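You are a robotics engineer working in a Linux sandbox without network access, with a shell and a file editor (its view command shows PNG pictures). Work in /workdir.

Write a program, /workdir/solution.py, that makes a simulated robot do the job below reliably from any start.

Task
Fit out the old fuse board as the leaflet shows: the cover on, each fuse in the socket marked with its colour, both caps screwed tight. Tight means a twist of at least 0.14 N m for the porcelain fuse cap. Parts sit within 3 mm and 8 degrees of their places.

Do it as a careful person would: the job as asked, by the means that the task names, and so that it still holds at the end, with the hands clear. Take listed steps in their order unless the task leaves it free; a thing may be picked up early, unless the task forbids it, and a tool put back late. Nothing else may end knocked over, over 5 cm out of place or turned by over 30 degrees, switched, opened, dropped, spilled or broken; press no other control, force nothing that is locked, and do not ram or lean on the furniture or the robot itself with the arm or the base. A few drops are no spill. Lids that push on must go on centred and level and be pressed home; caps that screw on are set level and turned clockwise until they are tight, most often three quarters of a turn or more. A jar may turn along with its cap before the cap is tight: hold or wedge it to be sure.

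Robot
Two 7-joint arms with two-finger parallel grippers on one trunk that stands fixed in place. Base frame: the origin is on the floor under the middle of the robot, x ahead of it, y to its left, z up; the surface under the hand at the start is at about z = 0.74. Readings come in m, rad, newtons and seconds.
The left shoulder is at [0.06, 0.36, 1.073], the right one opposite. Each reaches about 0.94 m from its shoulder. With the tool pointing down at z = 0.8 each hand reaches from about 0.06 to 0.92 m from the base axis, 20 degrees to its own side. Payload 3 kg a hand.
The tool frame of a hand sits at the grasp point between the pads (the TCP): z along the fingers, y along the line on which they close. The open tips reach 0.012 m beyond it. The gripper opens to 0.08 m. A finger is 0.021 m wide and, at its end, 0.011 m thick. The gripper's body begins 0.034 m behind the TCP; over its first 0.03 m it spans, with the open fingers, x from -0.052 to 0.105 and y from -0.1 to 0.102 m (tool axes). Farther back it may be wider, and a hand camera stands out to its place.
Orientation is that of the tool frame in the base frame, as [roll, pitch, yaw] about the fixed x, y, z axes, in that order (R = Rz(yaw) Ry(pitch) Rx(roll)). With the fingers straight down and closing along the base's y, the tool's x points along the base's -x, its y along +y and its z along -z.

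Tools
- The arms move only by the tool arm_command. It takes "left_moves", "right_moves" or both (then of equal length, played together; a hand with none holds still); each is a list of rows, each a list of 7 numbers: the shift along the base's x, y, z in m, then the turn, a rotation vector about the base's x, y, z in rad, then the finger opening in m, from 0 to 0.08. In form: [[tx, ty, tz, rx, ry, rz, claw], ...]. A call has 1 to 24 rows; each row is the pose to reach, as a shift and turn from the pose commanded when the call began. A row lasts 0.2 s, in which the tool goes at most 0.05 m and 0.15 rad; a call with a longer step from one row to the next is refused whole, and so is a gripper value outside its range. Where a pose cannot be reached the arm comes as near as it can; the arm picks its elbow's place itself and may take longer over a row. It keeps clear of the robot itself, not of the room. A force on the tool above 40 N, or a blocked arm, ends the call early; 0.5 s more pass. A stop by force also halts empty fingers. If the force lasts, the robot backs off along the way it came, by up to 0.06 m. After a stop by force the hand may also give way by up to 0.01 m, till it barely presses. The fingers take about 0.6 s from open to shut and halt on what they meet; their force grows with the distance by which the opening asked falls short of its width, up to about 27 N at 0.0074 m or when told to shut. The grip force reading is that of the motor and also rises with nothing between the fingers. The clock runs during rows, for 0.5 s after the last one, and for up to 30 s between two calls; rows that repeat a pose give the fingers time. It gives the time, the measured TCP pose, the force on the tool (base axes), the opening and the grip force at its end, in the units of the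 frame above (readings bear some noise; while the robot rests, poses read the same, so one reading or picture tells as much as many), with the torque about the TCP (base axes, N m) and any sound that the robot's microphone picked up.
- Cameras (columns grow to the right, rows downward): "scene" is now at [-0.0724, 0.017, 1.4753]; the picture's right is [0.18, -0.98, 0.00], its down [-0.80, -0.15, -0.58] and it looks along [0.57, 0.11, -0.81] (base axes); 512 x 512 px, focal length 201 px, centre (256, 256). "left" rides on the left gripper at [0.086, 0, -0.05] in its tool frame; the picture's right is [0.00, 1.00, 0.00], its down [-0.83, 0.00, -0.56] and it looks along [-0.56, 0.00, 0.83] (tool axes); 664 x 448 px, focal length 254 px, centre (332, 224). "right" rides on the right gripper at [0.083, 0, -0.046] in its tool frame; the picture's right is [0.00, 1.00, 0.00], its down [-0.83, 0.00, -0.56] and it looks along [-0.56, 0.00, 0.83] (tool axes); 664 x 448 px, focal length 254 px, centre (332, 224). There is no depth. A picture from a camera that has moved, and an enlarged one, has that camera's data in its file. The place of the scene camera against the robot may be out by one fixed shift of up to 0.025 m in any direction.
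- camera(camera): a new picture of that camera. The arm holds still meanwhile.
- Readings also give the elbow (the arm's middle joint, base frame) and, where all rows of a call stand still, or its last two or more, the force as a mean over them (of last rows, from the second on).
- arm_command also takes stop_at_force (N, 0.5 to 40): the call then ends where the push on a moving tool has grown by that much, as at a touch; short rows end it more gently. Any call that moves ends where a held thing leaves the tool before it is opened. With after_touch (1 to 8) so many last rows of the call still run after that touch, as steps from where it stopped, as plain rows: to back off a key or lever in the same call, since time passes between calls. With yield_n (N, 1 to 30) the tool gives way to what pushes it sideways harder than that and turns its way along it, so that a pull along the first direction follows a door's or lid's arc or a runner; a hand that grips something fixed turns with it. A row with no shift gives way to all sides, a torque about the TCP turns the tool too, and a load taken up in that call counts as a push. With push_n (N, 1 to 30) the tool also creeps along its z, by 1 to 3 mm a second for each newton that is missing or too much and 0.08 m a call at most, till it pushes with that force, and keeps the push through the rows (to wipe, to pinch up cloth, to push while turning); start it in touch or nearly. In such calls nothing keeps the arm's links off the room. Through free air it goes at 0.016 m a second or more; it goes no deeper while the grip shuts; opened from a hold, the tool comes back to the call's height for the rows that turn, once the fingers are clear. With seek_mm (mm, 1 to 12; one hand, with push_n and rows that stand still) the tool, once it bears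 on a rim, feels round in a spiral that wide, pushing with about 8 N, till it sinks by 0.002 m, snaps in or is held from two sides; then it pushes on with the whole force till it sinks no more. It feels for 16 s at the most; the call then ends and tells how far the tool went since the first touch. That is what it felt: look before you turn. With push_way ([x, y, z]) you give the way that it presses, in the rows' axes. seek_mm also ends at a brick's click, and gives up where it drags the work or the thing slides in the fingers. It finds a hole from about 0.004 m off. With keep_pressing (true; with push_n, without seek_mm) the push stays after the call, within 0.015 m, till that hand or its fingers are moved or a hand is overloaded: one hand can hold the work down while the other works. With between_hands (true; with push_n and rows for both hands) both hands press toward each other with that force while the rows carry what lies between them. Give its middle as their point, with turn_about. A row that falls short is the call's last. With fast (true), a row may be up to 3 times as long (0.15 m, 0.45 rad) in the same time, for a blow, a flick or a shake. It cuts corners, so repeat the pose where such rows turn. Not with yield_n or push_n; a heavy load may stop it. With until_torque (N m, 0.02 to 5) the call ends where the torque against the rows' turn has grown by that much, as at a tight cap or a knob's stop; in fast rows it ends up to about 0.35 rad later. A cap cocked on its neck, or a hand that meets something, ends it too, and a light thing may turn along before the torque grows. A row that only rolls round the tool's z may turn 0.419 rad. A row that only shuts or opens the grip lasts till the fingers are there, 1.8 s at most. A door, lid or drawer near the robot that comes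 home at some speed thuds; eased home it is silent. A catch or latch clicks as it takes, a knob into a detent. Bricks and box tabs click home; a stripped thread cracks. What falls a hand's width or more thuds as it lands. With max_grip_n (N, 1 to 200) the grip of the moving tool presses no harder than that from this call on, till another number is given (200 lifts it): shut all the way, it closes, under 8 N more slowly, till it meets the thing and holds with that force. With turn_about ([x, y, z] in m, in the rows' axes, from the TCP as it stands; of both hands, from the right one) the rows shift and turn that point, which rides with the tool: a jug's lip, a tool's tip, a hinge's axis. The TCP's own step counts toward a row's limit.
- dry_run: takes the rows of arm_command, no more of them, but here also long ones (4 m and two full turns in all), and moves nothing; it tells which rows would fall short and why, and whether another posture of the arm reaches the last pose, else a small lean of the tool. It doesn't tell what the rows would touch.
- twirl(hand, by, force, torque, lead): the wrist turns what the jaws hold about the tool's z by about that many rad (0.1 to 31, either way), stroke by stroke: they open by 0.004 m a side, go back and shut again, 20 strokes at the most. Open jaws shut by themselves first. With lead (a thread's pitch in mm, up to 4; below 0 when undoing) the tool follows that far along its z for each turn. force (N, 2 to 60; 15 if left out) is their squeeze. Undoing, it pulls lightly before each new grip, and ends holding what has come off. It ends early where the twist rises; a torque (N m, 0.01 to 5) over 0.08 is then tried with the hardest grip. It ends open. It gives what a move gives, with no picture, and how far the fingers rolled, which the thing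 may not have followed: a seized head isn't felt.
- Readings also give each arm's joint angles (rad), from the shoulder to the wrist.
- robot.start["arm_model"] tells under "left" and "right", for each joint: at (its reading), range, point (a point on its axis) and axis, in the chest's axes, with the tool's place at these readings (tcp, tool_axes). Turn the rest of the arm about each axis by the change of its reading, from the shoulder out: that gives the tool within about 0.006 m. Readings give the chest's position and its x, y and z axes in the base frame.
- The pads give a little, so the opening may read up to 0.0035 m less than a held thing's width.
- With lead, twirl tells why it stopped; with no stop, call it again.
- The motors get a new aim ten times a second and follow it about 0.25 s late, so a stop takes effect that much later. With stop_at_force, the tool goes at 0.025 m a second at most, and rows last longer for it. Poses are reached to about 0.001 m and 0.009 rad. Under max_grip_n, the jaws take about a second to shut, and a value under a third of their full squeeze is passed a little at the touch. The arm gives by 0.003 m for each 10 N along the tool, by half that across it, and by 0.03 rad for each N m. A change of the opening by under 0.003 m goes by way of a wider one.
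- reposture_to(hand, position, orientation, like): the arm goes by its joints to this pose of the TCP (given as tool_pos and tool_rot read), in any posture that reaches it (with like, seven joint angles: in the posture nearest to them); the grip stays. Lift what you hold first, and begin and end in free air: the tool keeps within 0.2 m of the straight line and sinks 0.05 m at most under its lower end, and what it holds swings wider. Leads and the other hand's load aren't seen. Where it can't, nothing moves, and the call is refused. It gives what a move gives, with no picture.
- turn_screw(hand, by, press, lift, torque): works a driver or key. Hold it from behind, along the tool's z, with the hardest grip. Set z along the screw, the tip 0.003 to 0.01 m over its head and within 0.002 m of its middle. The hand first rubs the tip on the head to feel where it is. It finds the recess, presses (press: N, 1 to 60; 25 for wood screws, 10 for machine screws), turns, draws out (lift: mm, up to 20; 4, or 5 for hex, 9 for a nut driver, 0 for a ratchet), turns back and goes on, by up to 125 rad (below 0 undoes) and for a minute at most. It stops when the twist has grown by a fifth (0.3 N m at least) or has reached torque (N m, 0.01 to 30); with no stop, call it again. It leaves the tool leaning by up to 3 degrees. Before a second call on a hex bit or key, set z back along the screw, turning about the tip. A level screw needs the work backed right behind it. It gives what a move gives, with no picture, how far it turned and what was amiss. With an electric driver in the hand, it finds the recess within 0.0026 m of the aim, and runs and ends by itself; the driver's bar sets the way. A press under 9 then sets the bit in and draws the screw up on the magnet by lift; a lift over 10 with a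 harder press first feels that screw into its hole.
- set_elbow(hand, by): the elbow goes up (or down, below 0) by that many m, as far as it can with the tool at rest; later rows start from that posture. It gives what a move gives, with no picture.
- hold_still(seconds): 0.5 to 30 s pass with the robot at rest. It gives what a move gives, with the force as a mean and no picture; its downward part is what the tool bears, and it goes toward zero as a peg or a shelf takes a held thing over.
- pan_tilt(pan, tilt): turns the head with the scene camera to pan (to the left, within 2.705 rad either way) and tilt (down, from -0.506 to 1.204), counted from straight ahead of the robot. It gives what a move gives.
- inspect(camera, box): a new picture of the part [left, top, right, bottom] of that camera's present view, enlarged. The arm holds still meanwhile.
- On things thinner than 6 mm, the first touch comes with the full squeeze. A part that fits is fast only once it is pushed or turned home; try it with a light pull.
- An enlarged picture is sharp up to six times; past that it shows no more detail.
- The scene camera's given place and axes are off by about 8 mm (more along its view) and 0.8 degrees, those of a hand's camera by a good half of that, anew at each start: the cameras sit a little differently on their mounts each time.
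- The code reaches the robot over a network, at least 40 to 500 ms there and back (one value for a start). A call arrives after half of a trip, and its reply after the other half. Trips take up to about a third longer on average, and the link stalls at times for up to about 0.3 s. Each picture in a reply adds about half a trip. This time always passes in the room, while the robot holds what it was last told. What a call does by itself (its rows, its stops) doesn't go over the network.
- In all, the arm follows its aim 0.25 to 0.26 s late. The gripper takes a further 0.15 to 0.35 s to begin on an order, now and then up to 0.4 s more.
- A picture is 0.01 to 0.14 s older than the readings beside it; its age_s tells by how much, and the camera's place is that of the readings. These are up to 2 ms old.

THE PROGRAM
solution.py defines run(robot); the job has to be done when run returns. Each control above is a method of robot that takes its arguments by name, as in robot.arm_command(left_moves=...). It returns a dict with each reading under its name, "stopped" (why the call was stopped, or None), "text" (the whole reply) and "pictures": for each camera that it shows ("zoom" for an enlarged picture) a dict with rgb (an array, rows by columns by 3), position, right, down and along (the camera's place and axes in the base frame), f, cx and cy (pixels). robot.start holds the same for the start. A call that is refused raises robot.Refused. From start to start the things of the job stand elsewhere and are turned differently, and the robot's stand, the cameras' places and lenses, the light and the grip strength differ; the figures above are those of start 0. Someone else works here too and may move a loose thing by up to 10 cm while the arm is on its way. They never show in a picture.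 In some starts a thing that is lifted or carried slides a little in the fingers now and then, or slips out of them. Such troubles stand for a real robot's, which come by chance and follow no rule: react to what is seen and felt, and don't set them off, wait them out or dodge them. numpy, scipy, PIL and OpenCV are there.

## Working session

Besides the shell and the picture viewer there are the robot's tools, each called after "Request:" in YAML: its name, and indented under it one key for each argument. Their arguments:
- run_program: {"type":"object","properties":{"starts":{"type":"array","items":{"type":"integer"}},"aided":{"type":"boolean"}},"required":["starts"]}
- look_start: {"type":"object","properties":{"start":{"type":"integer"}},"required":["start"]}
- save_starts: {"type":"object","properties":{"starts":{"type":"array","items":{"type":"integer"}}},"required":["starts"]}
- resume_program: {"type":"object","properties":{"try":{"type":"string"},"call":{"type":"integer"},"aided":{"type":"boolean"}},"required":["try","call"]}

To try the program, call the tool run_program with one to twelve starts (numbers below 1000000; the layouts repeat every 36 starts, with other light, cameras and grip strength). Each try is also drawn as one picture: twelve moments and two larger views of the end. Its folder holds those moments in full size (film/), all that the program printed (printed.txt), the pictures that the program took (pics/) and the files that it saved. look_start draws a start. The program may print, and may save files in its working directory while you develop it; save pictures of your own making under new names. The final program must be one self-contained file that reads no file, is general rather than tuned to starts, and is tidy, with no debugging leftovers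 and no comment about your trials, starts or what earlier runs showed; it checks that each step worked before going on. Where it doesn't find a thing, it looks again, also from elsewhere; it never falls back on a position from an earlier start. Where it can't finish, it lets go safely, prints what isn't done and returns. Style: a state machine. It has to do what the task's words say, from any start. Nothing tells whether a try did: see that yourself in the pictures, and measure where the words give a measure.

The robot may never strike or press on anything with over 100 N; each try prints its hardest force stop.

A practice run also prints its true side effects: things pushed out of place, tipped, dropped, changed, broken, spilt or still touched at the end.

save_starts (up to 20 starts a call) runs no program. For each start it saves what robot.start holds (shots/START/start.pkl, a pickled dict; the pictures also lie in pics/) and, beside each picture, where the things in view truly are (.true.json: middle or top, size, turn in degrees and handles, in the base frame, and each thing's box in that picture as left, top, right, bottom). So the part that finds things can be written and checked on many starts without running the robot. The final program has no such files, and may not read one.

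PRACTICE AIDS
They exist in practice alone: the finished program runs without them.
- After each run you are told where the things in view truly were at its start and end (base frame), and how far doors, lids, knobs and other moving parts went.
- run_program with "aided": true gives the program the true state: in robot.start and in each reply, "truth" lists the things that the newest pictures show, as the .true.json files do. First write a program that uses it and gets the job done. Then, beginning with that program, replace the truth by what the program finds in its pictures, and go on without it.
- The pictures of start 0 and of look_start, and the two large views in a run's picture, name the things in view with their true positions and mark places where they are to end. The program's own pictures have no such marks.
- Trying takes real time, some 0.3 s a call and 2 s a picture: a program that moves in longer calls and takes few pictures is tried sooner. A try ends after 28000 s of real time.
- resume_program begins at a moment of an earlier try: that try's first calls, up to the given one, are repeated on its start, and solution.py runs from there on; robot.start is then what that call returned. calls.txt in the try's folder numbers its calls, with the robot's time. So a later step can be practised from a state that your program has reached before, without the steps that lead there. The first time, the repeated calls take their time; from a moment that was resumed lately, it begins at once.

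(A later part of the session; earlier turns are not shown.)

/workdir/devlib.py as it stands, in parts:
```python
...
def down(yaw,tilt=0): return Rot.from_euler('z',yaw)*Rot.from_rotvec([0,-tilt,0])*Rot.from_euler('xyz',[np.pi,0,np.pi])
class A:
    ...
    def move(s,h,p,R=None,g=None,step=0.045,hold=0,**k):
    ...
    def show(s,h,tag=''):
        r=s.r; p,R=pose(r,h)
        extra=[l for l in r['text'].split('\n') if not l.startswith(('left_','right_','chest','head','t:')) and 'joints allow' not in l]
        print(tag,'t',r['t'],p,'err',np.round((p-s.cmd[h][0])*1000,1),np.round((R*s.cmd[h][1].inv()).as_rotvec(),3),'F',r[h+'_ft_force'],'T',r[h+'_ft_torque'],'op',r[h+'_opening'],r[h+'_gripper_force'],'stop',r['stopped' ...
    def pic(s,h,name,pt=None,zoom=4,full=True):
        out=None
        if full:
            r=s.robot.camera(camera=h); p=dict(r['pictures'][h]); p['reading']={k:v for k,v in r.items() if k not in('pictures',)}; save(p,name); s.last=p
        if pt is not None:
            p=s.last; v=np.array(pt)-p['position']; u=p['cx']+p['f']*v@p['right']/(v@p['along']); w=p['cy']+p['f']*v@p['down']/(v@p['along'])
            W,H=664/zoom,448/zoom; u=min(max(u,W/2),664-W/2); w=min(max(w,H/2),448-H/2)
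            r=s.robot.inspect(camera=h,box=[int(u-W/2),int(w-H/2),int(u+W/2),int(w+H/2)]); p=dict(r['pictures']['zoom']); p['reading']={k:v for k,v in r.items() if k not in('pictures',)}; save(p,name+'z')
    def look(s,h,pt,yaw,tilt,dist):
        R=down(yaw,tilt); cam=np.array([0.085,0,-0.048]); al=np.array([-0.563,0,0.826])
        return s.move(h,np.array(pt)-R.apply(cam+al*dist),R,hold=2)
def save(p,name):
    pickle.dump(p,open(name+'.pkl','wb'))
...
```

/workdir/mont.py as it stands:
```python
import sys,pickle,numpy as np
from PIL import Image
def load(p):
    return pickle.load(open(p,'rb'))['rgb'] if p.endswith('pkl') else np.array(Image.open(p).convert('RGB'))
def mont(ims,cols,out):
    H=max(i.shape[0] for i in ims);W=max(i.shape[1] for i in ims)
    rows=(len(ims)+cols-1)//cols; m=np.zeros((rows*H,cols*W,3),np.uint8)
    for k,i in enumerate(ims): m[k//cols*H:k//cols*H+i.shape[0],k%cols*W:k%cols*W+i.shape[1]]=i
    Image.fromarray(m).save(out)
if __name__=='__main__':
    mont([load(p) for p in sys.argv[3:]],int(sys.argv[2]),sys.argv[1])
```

View /workdir/pics/m1.png

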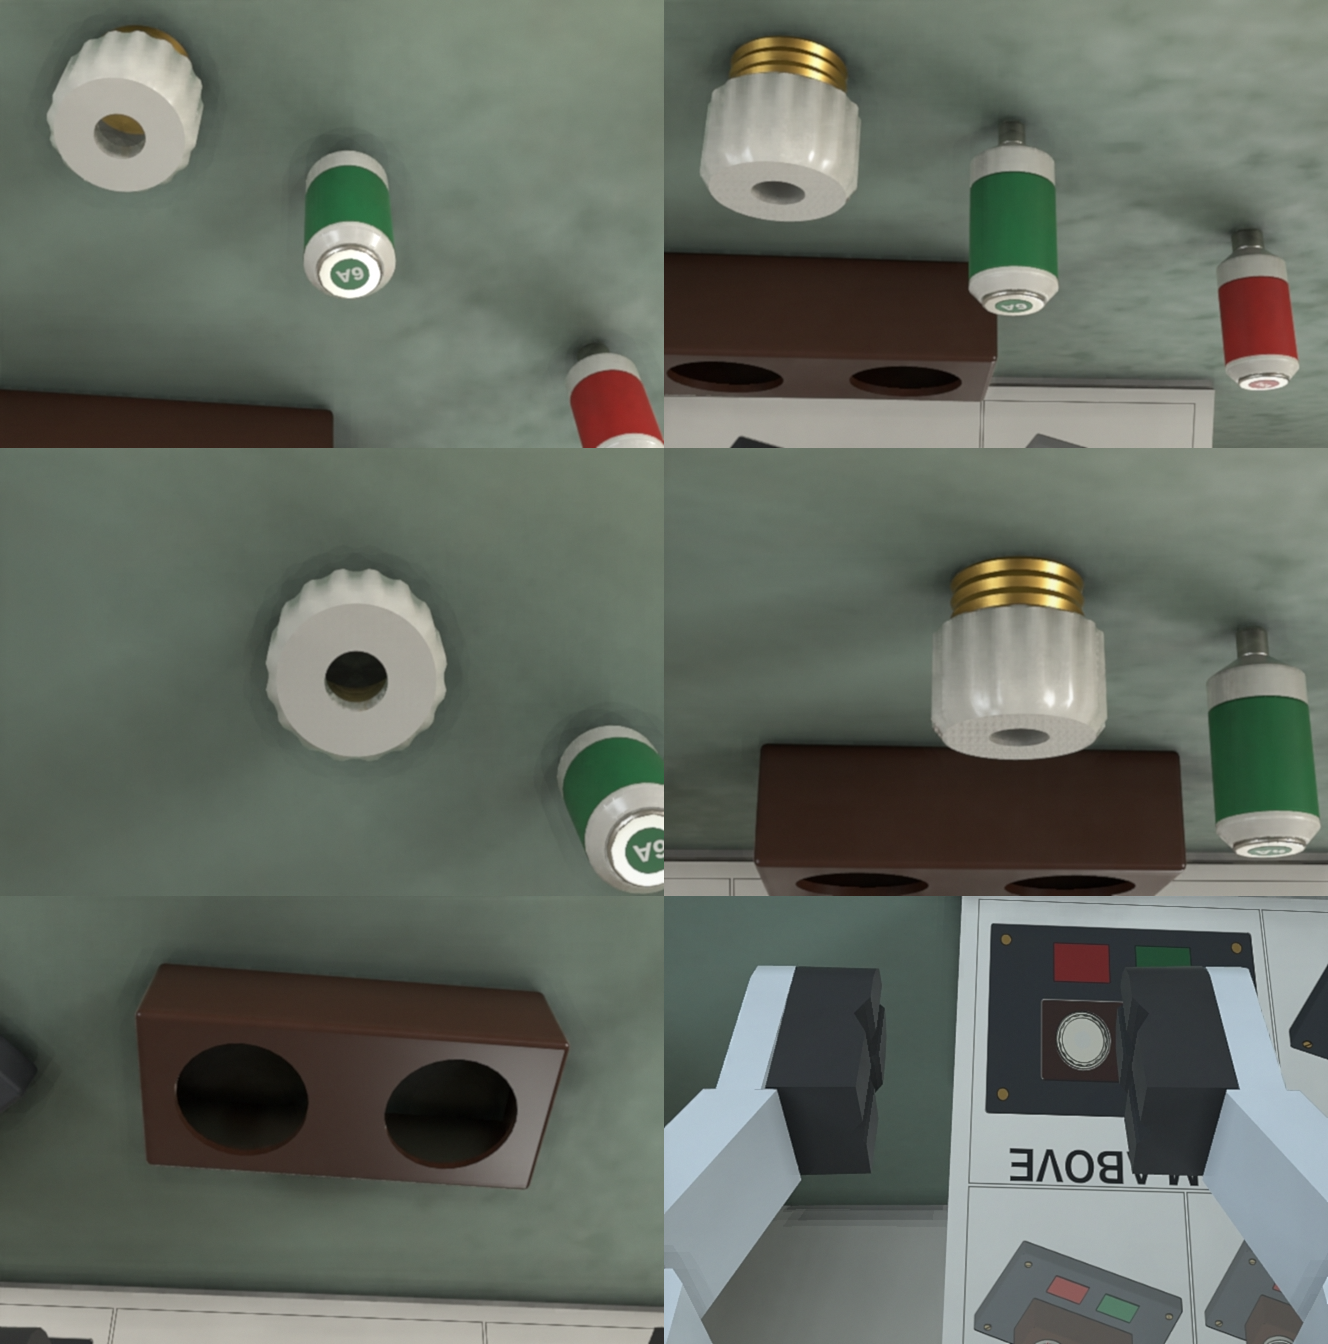

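View /workdir/pics/m2.png

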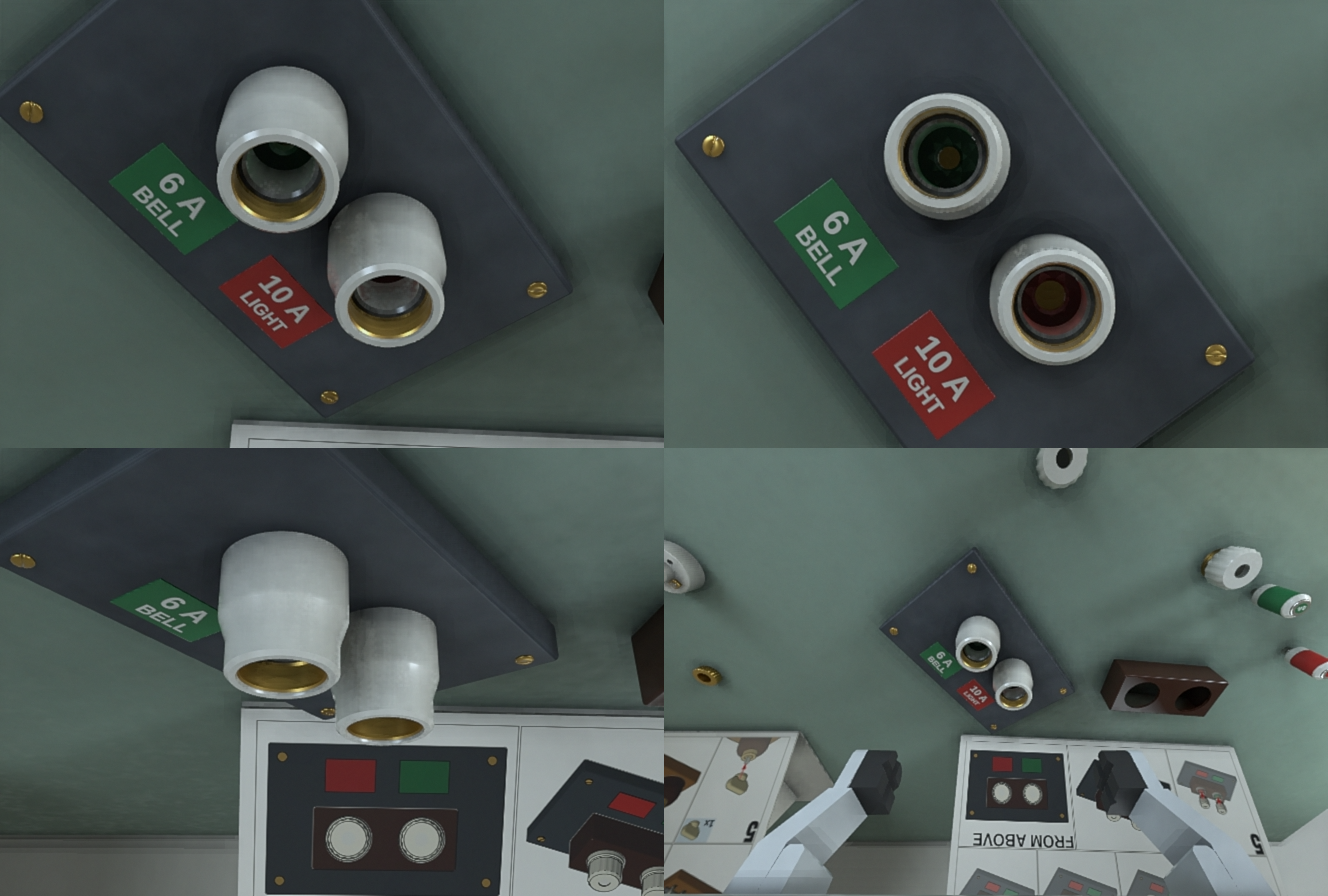

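```bash
cd /workdir && python3 -c "
import pickle,numpy as np
from scipy.spatial.transform import Rotation as Rot
np.set_printoptions(precision=4,suppress=True,linewidth=200)
def m(p,r,h):
    R=Rot.from_euler('xyz',r[h+'_tool_rot']); t=np.array(r[h+'_tool_pos'])
    return R.inv().apply(p['position']-t), R.inv().apply(p['along']), R.inv().apply(p['right'])
for s in range(0,18):
    st=pickle.load(open(f'shots/{s}/start.pkl','rb'))
    print(s,*m(st['pictures']['left'],st,'left'),*m(st['pictures']['right'],st,'right'))
for n in ['green_a','green_b','cap_a','cap_b','cov_a','cov_az']:
    p=pickle.load(open(f'runs/005_start17/{n}.pkl','rb')); print(n,*m(p,p['reading'],'left'),p['position'],p['f'],p['cx'],p['cy'],p['reading']['left_tool_pos'],p['reading']['t'])
"
cat > body.py <<'E'
def run(robot):
    a=A(robot)
    a.move('left',[0.5,0.35,1.05],down(0))
    b=[0.541,-0.178,0.77]
    i=0
    for yaw,tilt,dist in [(0,0,0.25),(0.8,0,0.25),(1.6,0,0.25),(1.6,-0.4,0.25),(0.8,0.3,0.3),(0,-0.3,0.3),(-0.8,0,0.25),(-1.6,0,0.25),(-1.6,-0.4,0.25),(-0.8,0.3,0.3)]:
        a.look('right',b,yaw,tilt,dist); a.show('right',f'{i}')
        if i<3:
            for k in range(3):
                a.r=robot.hold_still(seconds=0.7); a.show('right','  still')
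        else: a.r=robot.hold_still(seconds=1); a.show('right','  still')
        a.pic('right',f'b{i}',b,1.8); i+=1
    a.move('right',[0.45,-0.2,1.0],down(0)); a.show('right')
    for d in ([0.002,0,0],[0.002,0,0],[-0.001,0,0],[0,0.001,0],[0,0.001,0],[0,-0.001,0],[0,0,-0.01],[0,0,-0.01],[0,0,0.001]):
        a.move('right',a.cmd['right'][0]+d); a.show('right',str(d))
    a.move('right',a.cmd['right'][0],hold=4); a.show('right')
E
cat devlib.py body.py > solution.py
```

```text
0 [ 0.0869 -0.0002 -0.0509] [-0.5632  0.0012  0.8263] [ 0.002   1.     -0.0002] [ 0.0829  0.     -0.0451] [-0.563   0.0015  0.8265] [ 0.0018  1.     -0.0006]
1 [ 0.0869 -0.0004 -0.0507] [-0.5635 -0.0008  0.8261] [-0.      1.      0.0009] [ 0.0865  0.0005 -0.0499] [-0.5635 -0.0017  0.8261] [-0.0012  1.      0.0013]
2 [ 0.0861  0.0005 -0.0508] [-0.5622 -0.0013  0.827 ] [0.0003 1.     0.0017] [ 0.0859  0.0001 -0.0499] [-0.5623 -0.0011  0.8269] [-0.0018  1.      0.0002]
3 [ 0.0867 -0.0006 -0.0509] [-0.5618  0.0002  0.8272] [-0.0005  1.     -0.0005] [ 0.0865  0.0001 -0.0497] [-0.5617 -0.0008  0.8273] [-0.0004  1.      0.0009]
4 [ 0.087  -0.0004 -0.0509] [-0.5626 -0.0012  0.8267] [0.     1.     0.0014] [ 0.0864  0.0001 -0.0498] [-0.5634 -0.003   0.8262] [-0.0002  1.      0.0034]
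5 [ 0.0859 -0.0007 -0.0509] [-0.5619  0.0003  0.8272] [ 0.0001  1.     -0.0002] [ 0.0867 -0.0003 -0.0495] [-0.562  -0.0003  0.8272] [-0.0012  1.     -0.0004]
6 [ 0.0855  0.0005 -0.0509] [-0.5627 -0.0019  0.8267] [-0.0022  1.      0.0008] [ 0.0859 -0.0003 -0.0498] [-0.5626 -0.0014  0.8267] [-0.0013  1.      0.0009]
7 [ 0.0869  0.0002 -0.0508] [-0.5614  0.0004  0.8275] [ 0.0005  1.     -0.0001] [ 0.0862  0.0003 -0.0498] [-0.5613  0.0014  0.8276] [ 0.0006  1.     -0.0013]
8 [ 0.0869 -0.0006 -0.0511] [-0.5622 -0.0007  0.827 ] [-0.0025  1.     -0.0007] [ 0.0868  0.     -0.0497] [-0.5623 -0.0005  0.827 ] [-0.0018  1.     -0.0006]
9 [ 0.0862 -0.0005 -0.0509] [-0.5626  0.0006  0.8267] [-0.0003  1.     -0.0009] [ 0.0865 -0.0002 -0.0497] [-0.5622  0.0005  0.827 ] [ 0.0001  1.     -0.0005]
10 [ 0.087  -0.0001 -0.0511] [-0.5637 -0.0007  0.826 ] [0.0004 1.     0.0011] [ 0.0866  0.0003 -0.05  ] [-0.5636 -0.001   0.826 ] [0.     1.     0.0011]
11 [ 0.0867  0.     -0.051 ] [-0.5608  0.0011  0.8279] [ 0.0014  1.     -0.0005] [ 0.0864  0.0003 -0.0498] [-0.5608  0.0004  0.8279] [ 0.0005  1.     -0.0001]
12 [ 0.0858  0.     -0.0508] [-0.5614  0.0019  0.8276] [ 0.0022  1.     -0.0008] [ 0.086   0.0001 -0.05  ] [-0.5611  0.0002  0.8278] [0.0011 1.     0.0005]
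13 [ 0.0864  0.0001 -0.0507] [-0.5622  0.0006  0.8271] [ 0.0001  1.     -0.0006] [ 0.0861  0.0002 -0.0501] [-0.5624 -0.0003  0.8268] [-0.0013  1.     -0.0005]
14 [ 0.0842  0.0006 -0.0492] [-0.5622 -0.0006  0.8269] [0.0007 1.     0.0012] [ 0.086  -0.0005 -0.0498] [-0.562  -0.001   0.8272] [0.0007 1.     0.0016]
15 [ 0.0868 -0.0005 -0.0511] [-0.5622  0.0022  0.827 ] [ 0.0011  1.     -0.0018] [ 0.0866  0.0001 -0.0496] [-0.5621  0.0022  0.8271] [ 0.0014  1.     -0.0018]
16 [ 0.0859  0.0004 -0.0509] [-0.5622  0.0005  0.827 ] [-0.0001  1.     -0.0007] [ 0.0857  0.0002 -0.0498] [-0.5622 -0.0004  0.827 ] [-0.0015  1.     -0.0006]
17 [ 0.0855 -0.0002 -0.0509] [-0.5631  0.0012  0.8264] [ 0.0015  1.     -0.0004] [ 0.0865  0.0001 -0.0498] [-0.563   0.0014  0.8265] [ 0.0013  1.     -0.0008]Traceback (most recent call last):
  File "<string>", line 12, in <module>
    p=pickle.load(open(f'runs/005_start17/{n}.pkl','rb')); print(n,*m(p,p['reading'],'left'),p['position'],p['f'],p['cx'],p['cy'],p['reading']['left_tool_pos'],p['reading']['t'])
                                                                    ~^^^^^^^^^^^^^^^^^^^^^^^
  File "<string>", line 6, in m
    R=Rot.from_euler('xyz',r[h+'_tool_rot']); t=np.array(r[h+'_tool_pos'])
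                           ~^^^^^^^^^^^^^^^
KeyError: 'left_tool_rot'
```

Request:
run_program:
  starts: [17]

```text
start 17: the program ran to its end; ended at 61 s after 58 calls; force stops 0; side effects: none; picture: runs/006_start17/film.png
truly, at the start (base frame, m): slate fuse board middle [0.541, -0.178, 0.771], turned 36.0 degrees; two-hole fuse cover middle [0.579, 0.035, 0.758], turned 85.0 degrees; red bottle fuse middle [0.535, 0.178, 0.765], turned 46.0 degrees; green bottle fuse middle [0.466, 0.102, 0.765], turned -76.0 degrees; porcelain fuse cap middle [0.439, 0.049, 0.756], turned 120.0 degrees; porcelain fuse cap middle [0.363, -0.117, 0.756], turned 146.0 degrees; blue bottle fuse middle [0.43, 0.295, 0.771], turned 90.0 degrees; wooden fuse stand middle [0.43, 0.295, 0.753], turned -90.0 degrees; fuse board leaflet middle [0.788, -0.014, 0.873], turned -93.0 degrees; porcelain switch insert middle [0.44, -0.48, 0.764], turned -65.0 degrees; knurled brass ring middle [0.57, -0.53, 0.744], turned 90.0 degrees
truly, at the end (base frame, m): slate fuse board middle [0.541, -0.178, 0.771], turned 36.0 degrees; two-hole fuse cover middle [0.579, 0.035, 0.758], turned 85.0 degrees; red bottle fuse middle [0.535, 0.178, 0.765], turned 46.0 degrees; green bottle fuse middle [0.466, 0.102, 0.765], turned -76.0 degrees; porcelain fuse cap middle [0.439, 0.049, 0.756], turned 120.0 degrees; porcelain fuse cap middle [0.363, -0.117, 0.756], turned 146.0 degrees; blue bottle fuse middle [0.43, 0.295, 0.771], turned 90.0 degrees; wooden fuse stand middle [0.43, 0.295, 0.753], turned -90.0 degrees; porcelain switch insert middle [0.44, -0.48, 0.764], turned -65.0 degrees; fuse board leaflet middle [0.788, -0.014, 0.873], turned -93.0 degrees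; knurled brass ring middle [0.57, -0.53, 0.744], turned 90.0 degrees
0799 0.0 stop None []
  still t 41.7 [ 0.5425 -0.1216  0.9299] err [-0.1  0.7  1.4] [-0.    -0.004  0.002] F [-0.3, 0.3, 0.8] T [0.01, -0.01, -0.02] op 0.0799 0.1 stop None []
8 t 43.6 [ 0.5414 -0.1902  0.9382] err [ 0.7 -1.8  0.5] [-0.002 -0.001  0.004] F [1.0, 0.1, 0.3] T [0.02, 0.03, 0.01] op 0.0799 0.1 stop None []
  still t 45.2 [ 0.5413 -0.19    0.9382] err [ 0.6 -1.6  0.5] [-0.004 -0.001  0.005] F [-1.1, 0.0, -0.1] T [-0.01, -0.01, -0.01] op 0.0799 0.1 stop None []
9 t 48.2 [ 0.4464 -0.0785  0.9355] err [ 2.4 -0.4 -0.6] [ 0.004 -0.004  0.002] F [0.0, 0.8, -0.5] T [0.0, -0.04, -0.01] op 0.0799 0.0 stop None []
  still t 49.8 [ 0.4465 -0.0786  0.9355] err [ 2.5 -0.5 -0.6] [ 0.004 -0.004  0.002] F [0.8, -1.0, 0.4] T [-0.03, 0.01, -0.02] op 0.0799 0.2 stop None []
 t 52.1 [ 0.4472 -0.2003  0.9969] err [-2.8 -0.3 -3.1] [ 0.004  0.004 -0.001] F [0.4, 0.8, -0.8] T [-0.04, -0.03, -0.02] op 0.0799 0.0 stop None []
[0.002, 0, 0] t 52.9 [ 0.4507 -0.2006  0.9969] err [-1.3 -0.6 -3.1] [ 0.004  0.004 -0.002] F [-0.4, -0.3, 0.3] T [-0.03, 0.03, 0.01] op 0.0799 0.0 stop None []
[0.002, 0, 0] t 53.8 [ 0.4523 -0.2001  0.9981] err [-1.7 -0.1 -1.9] [ 0.004  0.004 -0.002] F [-0.1, -0.6, -0.5] T [0.01, 0.01, 0.0] op 0.0799 0.0 stop None []
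[-0.001, 0, 0] t 54.6 [ 0.4523 -0.2003  0.9991] err [-0.7 -0.3 -0.9] [ 0.004  0.004 -0.002] F [0.3, -0.7, 0.1] T [0.0, -0.01, 0.01] op 0.0799 0.1 stop None []
[0, 0.001, 0] t 55.4 [ 0.4525 -0.1991  0.999 ] err [-0.5 -0.1 -1. ] [ 0.004  0.004 -0.001] F [-0.2, -0.5, 0.4] T [0.01, 0.02, 0.02] op 0.0799 0.1 stop None []
[0, 0.001, 0] t 56.2 [ 0.4526 -0.1977  0.9995] err [-0.4  0.3 -0.5] [ 0.004  0.004 -0.002] F [0.8, -0.1, -0.2] T [0.0, 0.02, 0.02] op 0.0799 0.0 stop None []
[0, -0.001, 0] t 57.0 [ 0.4528 -0.1988  0.9997] err [-0.2  0.2 -0.3] [ 0.004  0.004 -0.002] F [-0.3, -0.1, -0.2] T [-0.01, -0.03, 0.04] op 0.0799 0.0 stop None []
[0, 0, -0.01] t 57.8 [ 0.4527 -0.1988  0.99  ] err [-0.3  0.2  0. ] [ 0.004  0.004 -0.002] F [0.0, -0.6, -0.7] T [0.03, 0.0, -0.01] op 0.0799 0.1 stop None []
[0, 0, -0.01] t 58.6 [ 0.4519 -0.1975  0.9808] err [-1.1  1.5  0.8] [ 0.004  0.004 -0.002] F [-0.1, 0.7, -0.2] T [-0.01, 0.04, 0.01] op 0.0799 0.1 stop None []
[0, 0, 0.001] t 59.4 [ 0.4531 -0.1975  0.9819] err [0.1 1.5 0.9] [ 0.004  0.004 -0.002] F [0.7, 0.6, -0.4] T [0.0, 0.01, -0.02] op 0.0799 0.1 stop None []
 t 61.0 [ 0.453  -0.1975  0.9818] err [0.  1.5 0.8] [ 0.004  0.004 -0.002] F [0.2, 0.1, -0.7] T [0.02, 0.0, -0.01] op 0.0799 0.0 stop None []
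```

```bash
cd /workdir && cut -c1-130 runs/006_start17/printed.txt | head -32; python3 -c "
import pickle,numpy as np
p=pickle.load(open('runs/006_start17/b0.pkl','rb')); print({k:v for k,v in p.items() if k!='rgb'}); print(repr(p['position']))
p=pickle.load(open('runs/006_start17/b0z.pkl','rb')); print({k:v for k,v in p.items() if k!='rgb'})
"; R=runs/006_start17; python3 mont.py pics/m1.png 3 $R/b?z.pkl
```

```text
0 t 3.6 [ 0.4832 -0.1812  0.9265] err [-2.1 -3.2 -2. ] [-0.001 -0.     0.001] F [1.2, 0.9, 0.1] T [0.02, 0.01, 0.03] op 0.0799 0.0
  still t 5.0 [ 0.4833 -0.1813  0.9265] err [-2.  -3.3 -2. ] [-0.001 -0.     0.002] F [0.1, 0.4, 0.5] T [-0.01, -0.02, -0.01] op 0
  still t 6.3 [ 0.4833 -0.1813  0.9265] err [-2.  -3.3 -2. ] [-0.001 -0.     0.002] F [0.3, 0.5, -0.6] T [-0.02, -0.03, -0.03] op 
  still t 7.6 [ 0.4833 -0.1813  0.9265] err [-2.  -3.3 -2. ] [-0.001 -0.     0.002] F [0.0, -0.5, 0.5] T [-0.01, 0.01, -0.01] op 0
1 t 10.1 [ 0.5025 -0.2182  0.9279] err [ 0.3 -0.2 -0.6] [ 0.003  0.003 -0.   ] F [-0.5, 0.3, 0.2] T [-0.01, 0.02, 0.0] op 0.0799 0
  still t 11.4 [ 0.5025 -0.2182  0.928 ] err [ 0.3 -0.2 -0.5] [ 0.003  0.003 -0.002] F [-0.6, -0.4, 0.8] T [0.03, 0.01, 0.01] op 0
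  still t 12.7 [ 0.5025 -0.2182  0.928 ] err [ 0.3 -0.2 -0.5] [ 0.003  0.003 -0.002] F [-0.9, 0.2, -0.2] T [0.03, -0.03, -0.02] op
  still t 14.0 [ 0.5025 -0.2182  0.928 ] err [ 0.3 -0.2 -0.5] [ 0.003  0.003 -0.002] F [-0.5, 0.3, 0.1] T [0.02, 0.0, -0.02] op 0.
2 t 16.6 [ 0.5438 -0.2342  0.9286] err [ 1.2 -0.5  0.1] [-0.     0.004 -0.001] F [-0.2, -0.6, 0.1] T [0.0, 0.02, 0.0] op 0.0799 0.
  still t 17.9 [ 0.5438 -0.2342  0.9286] err [ 1.2 -0.5  0.1] [-0.     0.004 -0.001] F [0.6, -0.9, 0.1] T [0.0, -0.04, 0.0] op 0.0
  still t 19.2 [ 0.5438 -0.2342  0.9285] err [ 1.2 -0.5  0. ] [-0.     0.004 -0.001] F [0.0, 0.5, 0.0] T [0.0, -0.01, -0.01] op 0.
  still t 20.5 [ 0.5438 -0.2342  0.9285] err [ 1.2 -0.5  0. ] [-0.     0.004 -0.001] F [-0.7, 0.9, 0.6] T [0.02, -0.02, 0.01] op 0
3 t 22.5 [ 0.5415 -0.1684  0.9367] err [ 0.8 -0.8 -1. ] [-0.002  0.001 -0.   ] F [0.1, 1.0, 0.2] T [-0.03, 0.01, 0.0] op 0.0799 0.
  still t 24.1 [ 0.5415 -0.1686  0.9368] err [ 0.8 -1.  -0.9] [-0.002  0.001 -0.   ] F [-0.2, -0.4, 0.5] T [0.02, -0.01, 0.02] op 
4 t 27.0 [ 0.4442 -0.2785  0.936 ] err [ 0.2 -0.6 -0.1] [0.001 0.001 0.   ] F [0.4, -0.2, 0.2] T [0.01, -0.02, 0.0] op 0.0799 0.0 
  still t 28.6 [ 0.4442 -0.2784  0.936 ] err [ 0.2 -0.5 -0.1] [0.001 0.001 0.   ] F [0.6, -0.8, -0.7] T [0.0, -0.03, -0.03] op 0.0
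5 t 31.6 [ 0.52   -0.1777  0.986 ] err [0.1 0.3 0.3] [-0.002 -0.004 -0.003] F [0.2, 0.6, 0.1] T [-0.01, -0.02, 0.01] op 0.0799 0.0
  still t 33.2 [ 0.5199 -0.1776  0.986 ] err [0.  0.4 0.3] [-0.002 -0.005 -0.001] F [0.2, 0.7, 0.2] T [0.0, 0.02, -0.02] op 0.0799
6 t 35.9 [ 0.5024 -0.137   0.9293] err [0.2 1.  0.8] [ 0.001 -0.001  0.004] F [-0.6, 0.7, -0.5] T [-0.02, -0.03, -0.06] op 0.0799 
  still t 37.5 [ 0.5024 -0.1371  0.9294] err [0.2 0.9 0.9] [ 0.001 -0.001  0.004] F [0.5, -1.0, -0.9] T [-0.01, -0.02, -0.01] op 0
7 t 40.0 [ 0.5426 -0.1216  0.9299] err [-0.   0.7  1.4] [-0.    -0.004  0.002] F [1.1, 0.8, 0.3] T [0.0, 0.01, 0.0] op 0.0799 0.0 
  still t 41.7 [ 0.5425 -0.1216  0.9299] err [-0.1  0.7  1.4] [-0.    -0.004  0.002] F [-0.3, 0.3, 0.8] T [0.01, -0.01, -0.02] op 
8 t 43.6 [ 0.5414 -0.1902  0.9382] err [ 0.7 -1.8  0.5] [-0.002 -0.001  0.004] F [1.0, 0.1, 0.3] T [0.02, 0.03, 0.01] op 0.0799 0.
  still t 45.2 [ 0.5413 -0.19    0.9382] err [ 0.6 -1.6  0.5] [-0.004 -0.001  0.005] F [-1.1, 0.0, -0.1] T [-0.01, -0.01, -0.01] o
9 t 48.2 [ 0.4464 -0.0785  0.9355] err [ 2.4 -0.4 -0.6] [ 0.004 -0.004  0.002] F [0.0, 0.8, -0.5] T [0.0, -0.04, -0.01] op 0.0799 
  still t 49.8 [ 0.4465 -0.0786  0.9355] err [ 2.5 -0.5 -0.6] [ 0.004 -0.004  0.002] F [0.8, -1.0, 0.4] T [-0.03, 0.01, -0.02] op 
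 t 52.1 [ 0.4472 -0.2003  0.9969] err [-2.8 -0.3 -3.1] [ 0.004  0.004 -0.001] F [0.4, 0.8, -0.8] T [-0.04, -0.03, -0.02] op 0.0799
[0.002, 0, 0] t 52.9 [ 0.4507 -0.2006  0.9969] err [-1.3 -0.6 -3.1] [ 0.004  0.004 -0.002] F [-0.4, -0.3, 0.3] T [-0.03, 0.03, 0.0
[0.002, 0, 0] t 53.8 [ 0.4523 -0.2001  0.9981] err [-1.7 -0.1 -1.9] [ 0.004  0.004 -0.002] F [-0.1, -0.6, -0.5] T [0.01, 0.01, 0.0
[-0.001, 0, 0] t 54.6 [ 0.4523 -0.2003  0.9991] err [-0.7 -0.3 -0.9] [ 0.004  0.004 -0.002] F [0.3, -0.7, 0.1] T [0.0, -0.01, 0.01
[0, 0.001, 0] t 55.4 [ 0.4525 -0.1991  0.999 ] err [-0.5 -0.1 -1. ] [ 0.004  0.004 -0.001] F [-0.2, -0.5, 0.4] T [0.01, 0.02, 0.02
[0, 0.001, 0] t 56.2 [ 0.4526 -0.1977  0.9995] err [-0.4  0.3 -0.5] [ 0.004  0.004 -0.002] F [0.8, -0.1, -0.2] T [0.0, 0.02, 0.02]
{'position': array([ 0.397 , -0.1819,  0.9764]), 'right': array([-1.9e-03,  1.0e+00, -1.0e-04]), 'down': array([0.8265, 0.0016, 0.563 ]), 'along': array([ 0.563 ,  0.001 , -0.8265]), 'f': 253.9, 'cx': 332.0, 'cy': 224.0, 'age_s': 0.077, 'reading': {'stopped': None, 'text': 'taken', 'taken': ''}}
array([ 0.397 , -0.1819,  0.9764])
{'position': array([ 0.397 , -0.1819,  0.9764]), 'right': array([-1.9e-03,  1.0e+00, -1.0e-04]), 'down': array([0.8265, 0.0015, 0.563 ]), 'along': array([ 0.563 ,  0.001 , -0.8265]), 'f': 456.9, 'cx': 325.7, 'cy': 219.5, 'age_s': 0.091, 'reading': {'stopped': None, 'text': '1.80 times; it has an f, cx and cy of its own', '1.80 times; it has an f, cx and cy of its own': ''}}
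```

View /workdir/pics/m1.png

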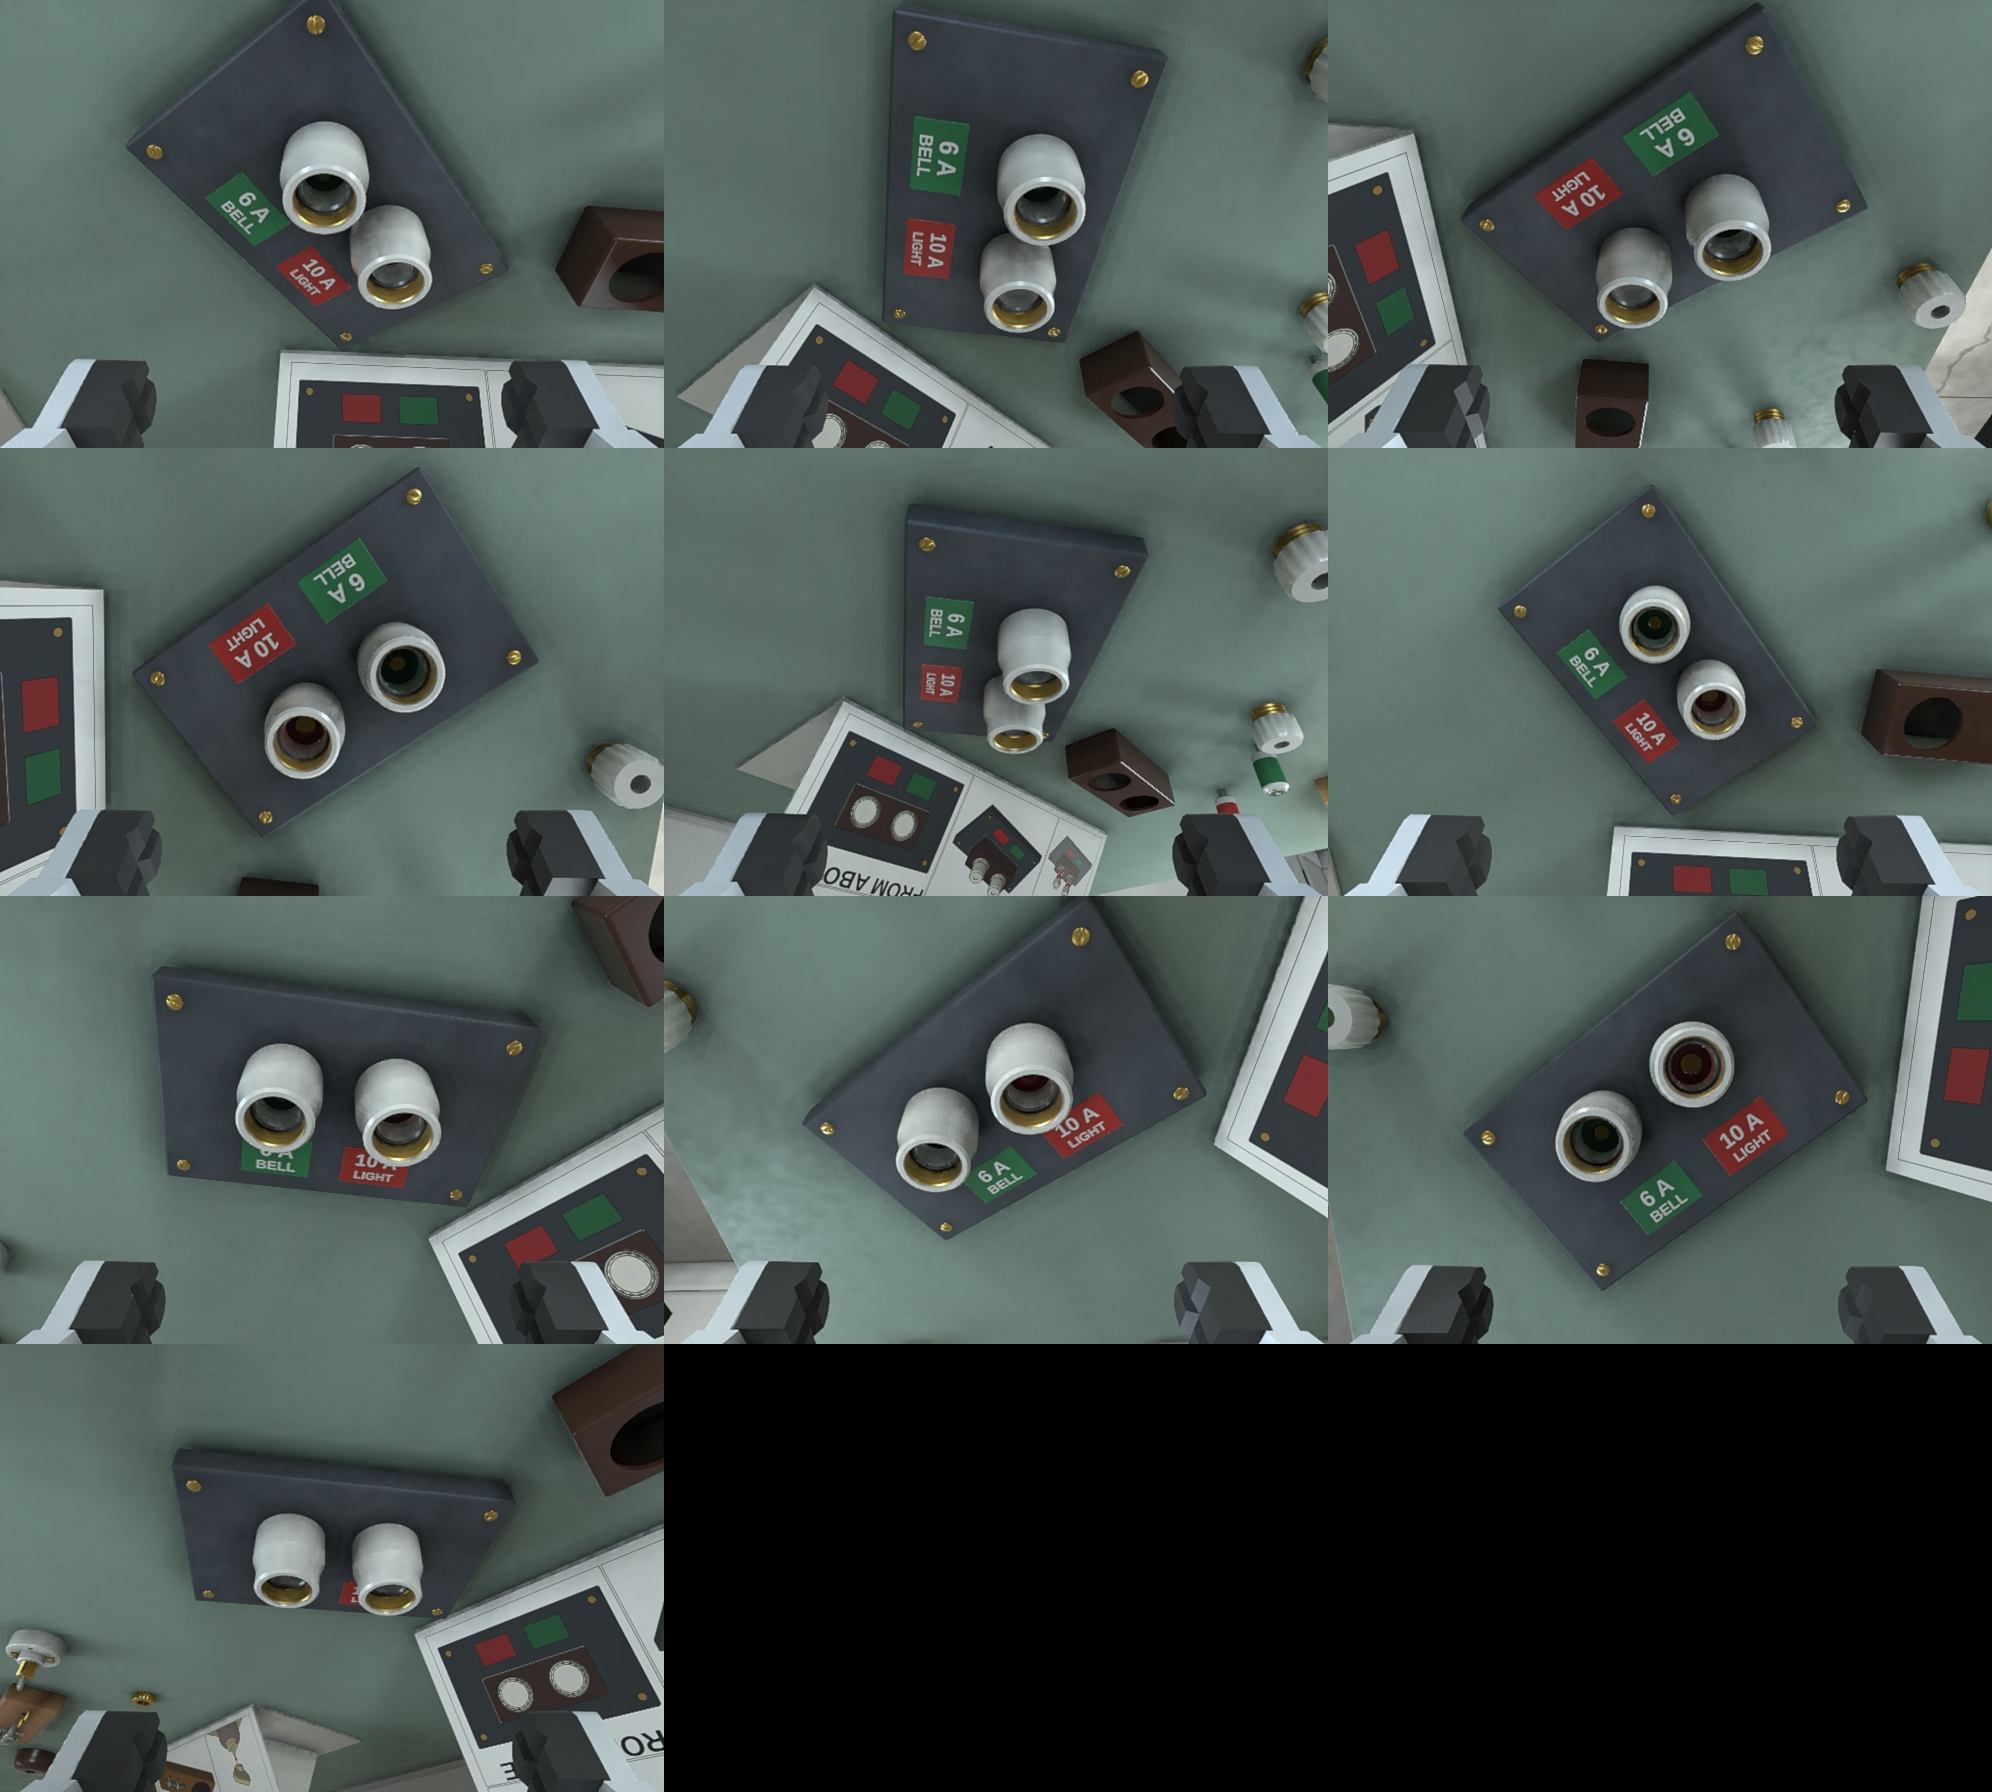

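```bash
cd /workdir && cat > geo1.py <<'E'
import pickle,numpy as np,cv2
from scipy.spatial.transform import Rotation as Rot
from scipy.optimize import least_squares
from scipy.ndimage import map_coordinates
np.set_printoptions(precision=4,suppress=True,linewidth=200)
def cam(p,m):
    R0=np.column_stack([p['right'],p['down'],p['along']]); u,s,vt=np.linalg.svd(R0); R0=u@vt
    return p['position']+R0@m[:3], R0@Rot.from_rotvec(m[3:6]).as_matrix()
def proj(p,m,X):
    C,R=cam(p,m); v=(X-C)@R
    return np.stack([p['cx']+p['f']*v[...,0]/v[...,2],p['cy']+p['f']*v[...,1]/v[...,2]],-1)-0.5
def back(p,m,uv,z):
    C,R=cam(p,m); uv=np.array(uv,float)+0.5; d=R@np.array([(uv[0]-p['cx'])/p['f'],(uv[1]-p['cy'])/p['f'],1]); return C+d*(z-C[2])/d[2]
if __name__=='__main__':
    P=[pickle.load(open(f'runs/006_start17/b{i}z.pkl','rb')) for i in range(10)]+[pickle.load(open(f'runs/006_start17/b{i}.pkl','rb')) for i in range(10)]
    m=np.zeros(6)
    S=np.array([back(P[0],m,uv,0.756) for uv in [(315,24),(154,152),(346,337),(486,268)]])
    for it in range(3):
        obs=[]
        for i,p in enumerate(P):
            im=p['rgb'].astype(float); y=np.clip(im[...,0]-im[...,2]-5,0,None)
            for k in range(4):
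                uv=proj(p,m,S[k]); r=(20 if it==0 else 12)*p['f']/457
                yy,xx=np.mgrid[:448,:664]; w=(y>8)*((xx-uv[0])**2+(yy-uv[1])**2<r*r)*np.minimum(y,25)
                if w.sum()>300*(p['f']/457)**2: obs.append((i,k,np.array([(w*xx).sum(),(w*yy).sum()])/w.sum()))
        def res(x): return np.concatenate([proj(P[i],x[:6],x[6+3*k:9+3*k])-uv for i,k,uv in obs])
        o=least_squares(res,np.r_[m,S.ravel()],loss='soft_l1',f_scale=0.5,x_scale=0.001); m=o.x[:6]; S=o.x[6:].reshape(4,3)
        print(len(obs),m,np.median(np.abs(o.fun)),np.abs(o.fun).max()); print(S)
    print(S.mean(0),[np.linalg.norm(S[i]-S[(i+1)%4]) for i in range(4)], np.degrees(np.arctan2(*(S[2]-S[1]+S[3]-S[0])[1::-1])))
    for i in range(20): print(i,np.array([o.fun[2*j:2*j+2] for j,ob in enumerate(obs) if ob[0]==i]).round(2).ravel())
    np.save('m17r.npy',m)
E
python3 geo1.py
```

```text
80 [-0.0003  0.0007 -0.0039  0.001  -0.0042  0.0003] 0.11591936723770502 12.30270213504923
[[ 0.4384 -0.1874  0.7613]
 [ 0.5012 -0.2731  0.7612]
 [ 0.6437 -0.1688  0.7613]
 [ 0.5811 -0.083   0.7611]]
80 [-0.0002  0.0007 -0.0041  0.0011 -0.0046  0.0005] 0.10822080378859766 4.2107626376295
[[ 0.4383 -0.1874  0.7613]
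 [ 0.5012 -0.2732  0.7612]
 [ 0.6438 -0.1689  0.7613]
 [ 0.581  -0.083   0.7613]]
80 [-0.0002  0.0007 -0.0041  0.0011 -0.0046  0.0005] 0.10818909746787142 3.7728388205995884
[[ 0.4383 -0.1874  0.7613]
 [ 0.5012 -0.2732  0.7612]
 [ 0.6438 -0.1689  0.7613]
 [ 0.581  -0.083   0.7613]]
[ 0.5411 -0.1781  0.7613] [np.float64(0.10638216231783126), np.float64(0.1767511058022632), np.float64(0.10641478704256119), np.float64(0.17679920952298064)] 36.19662122700687
0 [ 0.03  0.28  0.02  0.23  0.01  0.19 -0.04  0.22]
1 [ 0.21 -0.08  0.38 -0.21  0.07  0.06  0.1   0.06]
2 [-0.34 -0.13 -0.06 -0.11 -0.03 -0.28 -0.44 -0.19]
3 [0.28 0.04 0.39 0.26 0.27 0.11 0.05 0.12]
4 [-0.46 -0.01 -0.36 -0.19 -0.46 -0.07  3.77 -1.58]
5 [ 0.12 -0.14  0.15 -0.08  0.26  0.14  0.2   0.01]
6 [ 0.02 -0.33  0.09 -0.17 -0.01 -0.27 -0.08 -0.05]
7 [-0.08  0.32  0.11  0.24 -0.01  0.14  0.1   0.25]
8 [-0.36 -0.03 -0.2  -0.13 -0.13 -0.21 -0.05 -0.21]
9 [-0.27 -0.11 -0.12  0.09 -0.21  0.   -0.08  0.15]
10 [ 0.01  0.31 -0.01  0.26 -0.05  0.16 -0.09  0.  ]
11 [-0.1  -0.02  0.13 -0.   -0.03  0.06  0.09  0.04]
12 [-0.16 -0.48 -0.17 -0.1  -0.21 -0.14 -0.24 -0.22]
13 [ 0.    0.03 -0.05  0.2   0.16 -0.02  0.04  0.  ]
14 [-0.28  0.11 -0.32  0.04  0.07  0.14  2.86 -1.  ]
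15 [0.16 0.05 0.11 0.09 0.06 0.1  0.14 0.17]
16 [ 0.13 -0.05  0.04  0.11  0.05 -0.03 -0.03  0.03]
17 [0.07 0.01 0.17 0.17 0.03 0.08 0.09 0.15]
18 [-0.09 -0.22  0.11 -0.08  0.13 -0.15  0.01 -0.11]
19 [-0.08  0.08 -0.01  0.23 -0.06  0.14  0.05  0.11]
```

```bash
cd /workdir && cat > geo2.py <<'E'
from geo1 import *
from mont import mont
m=np.load('m17r.npy')
P=[pickle.load(open(f'runs/006_start17/b{i}z.pkl','rb')) for i in range(10)]+[pickle.load(open(f'runs/005_start17/b_{i}z.pkl','rb')) for i in 'abc']
Rb=Rot.from_euler('z',36.2,degrees=True); c=np.array([0.5411,-0.1781,0])
def rect(p,z,ext=(0.11,0.075),s=4000):
    xs=np.arange(-ext[0],ext[0],1/s); ys=np.arange(ext[1],-ext[1],-1/s); X,Y=np.meshgrid(xs,ys)
    W=Rb.apply(np.stack([X.ravel(),Y.ravel(),0*X.ravel()+z],1))+c
    uv=proj(p,m,W).reshape(*X.shape,2).astype(np.float32)
    im=cv2.remap(p['rgb'],uv[...,0],uv[...,1],cv2.INTER_CUBIC)
    for x in np.arange(-0.1,0.101,0.01):
        im[::4,int(round((x+ext[0])*s))]=(255,255,0)
    for y in np.arange(-0.07,0.071,0.01):
        im[int(round((ext[1]-y)*s)),::4]=(255,255,0)
    return im
mont([rect(P[8],0.76),rect(P[11],0.76),rect(P[11],0.803),rect(P[10],0.803)],2,'pics/m1.png')
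E
python3 geo2.py
```

```text
(no output)
```

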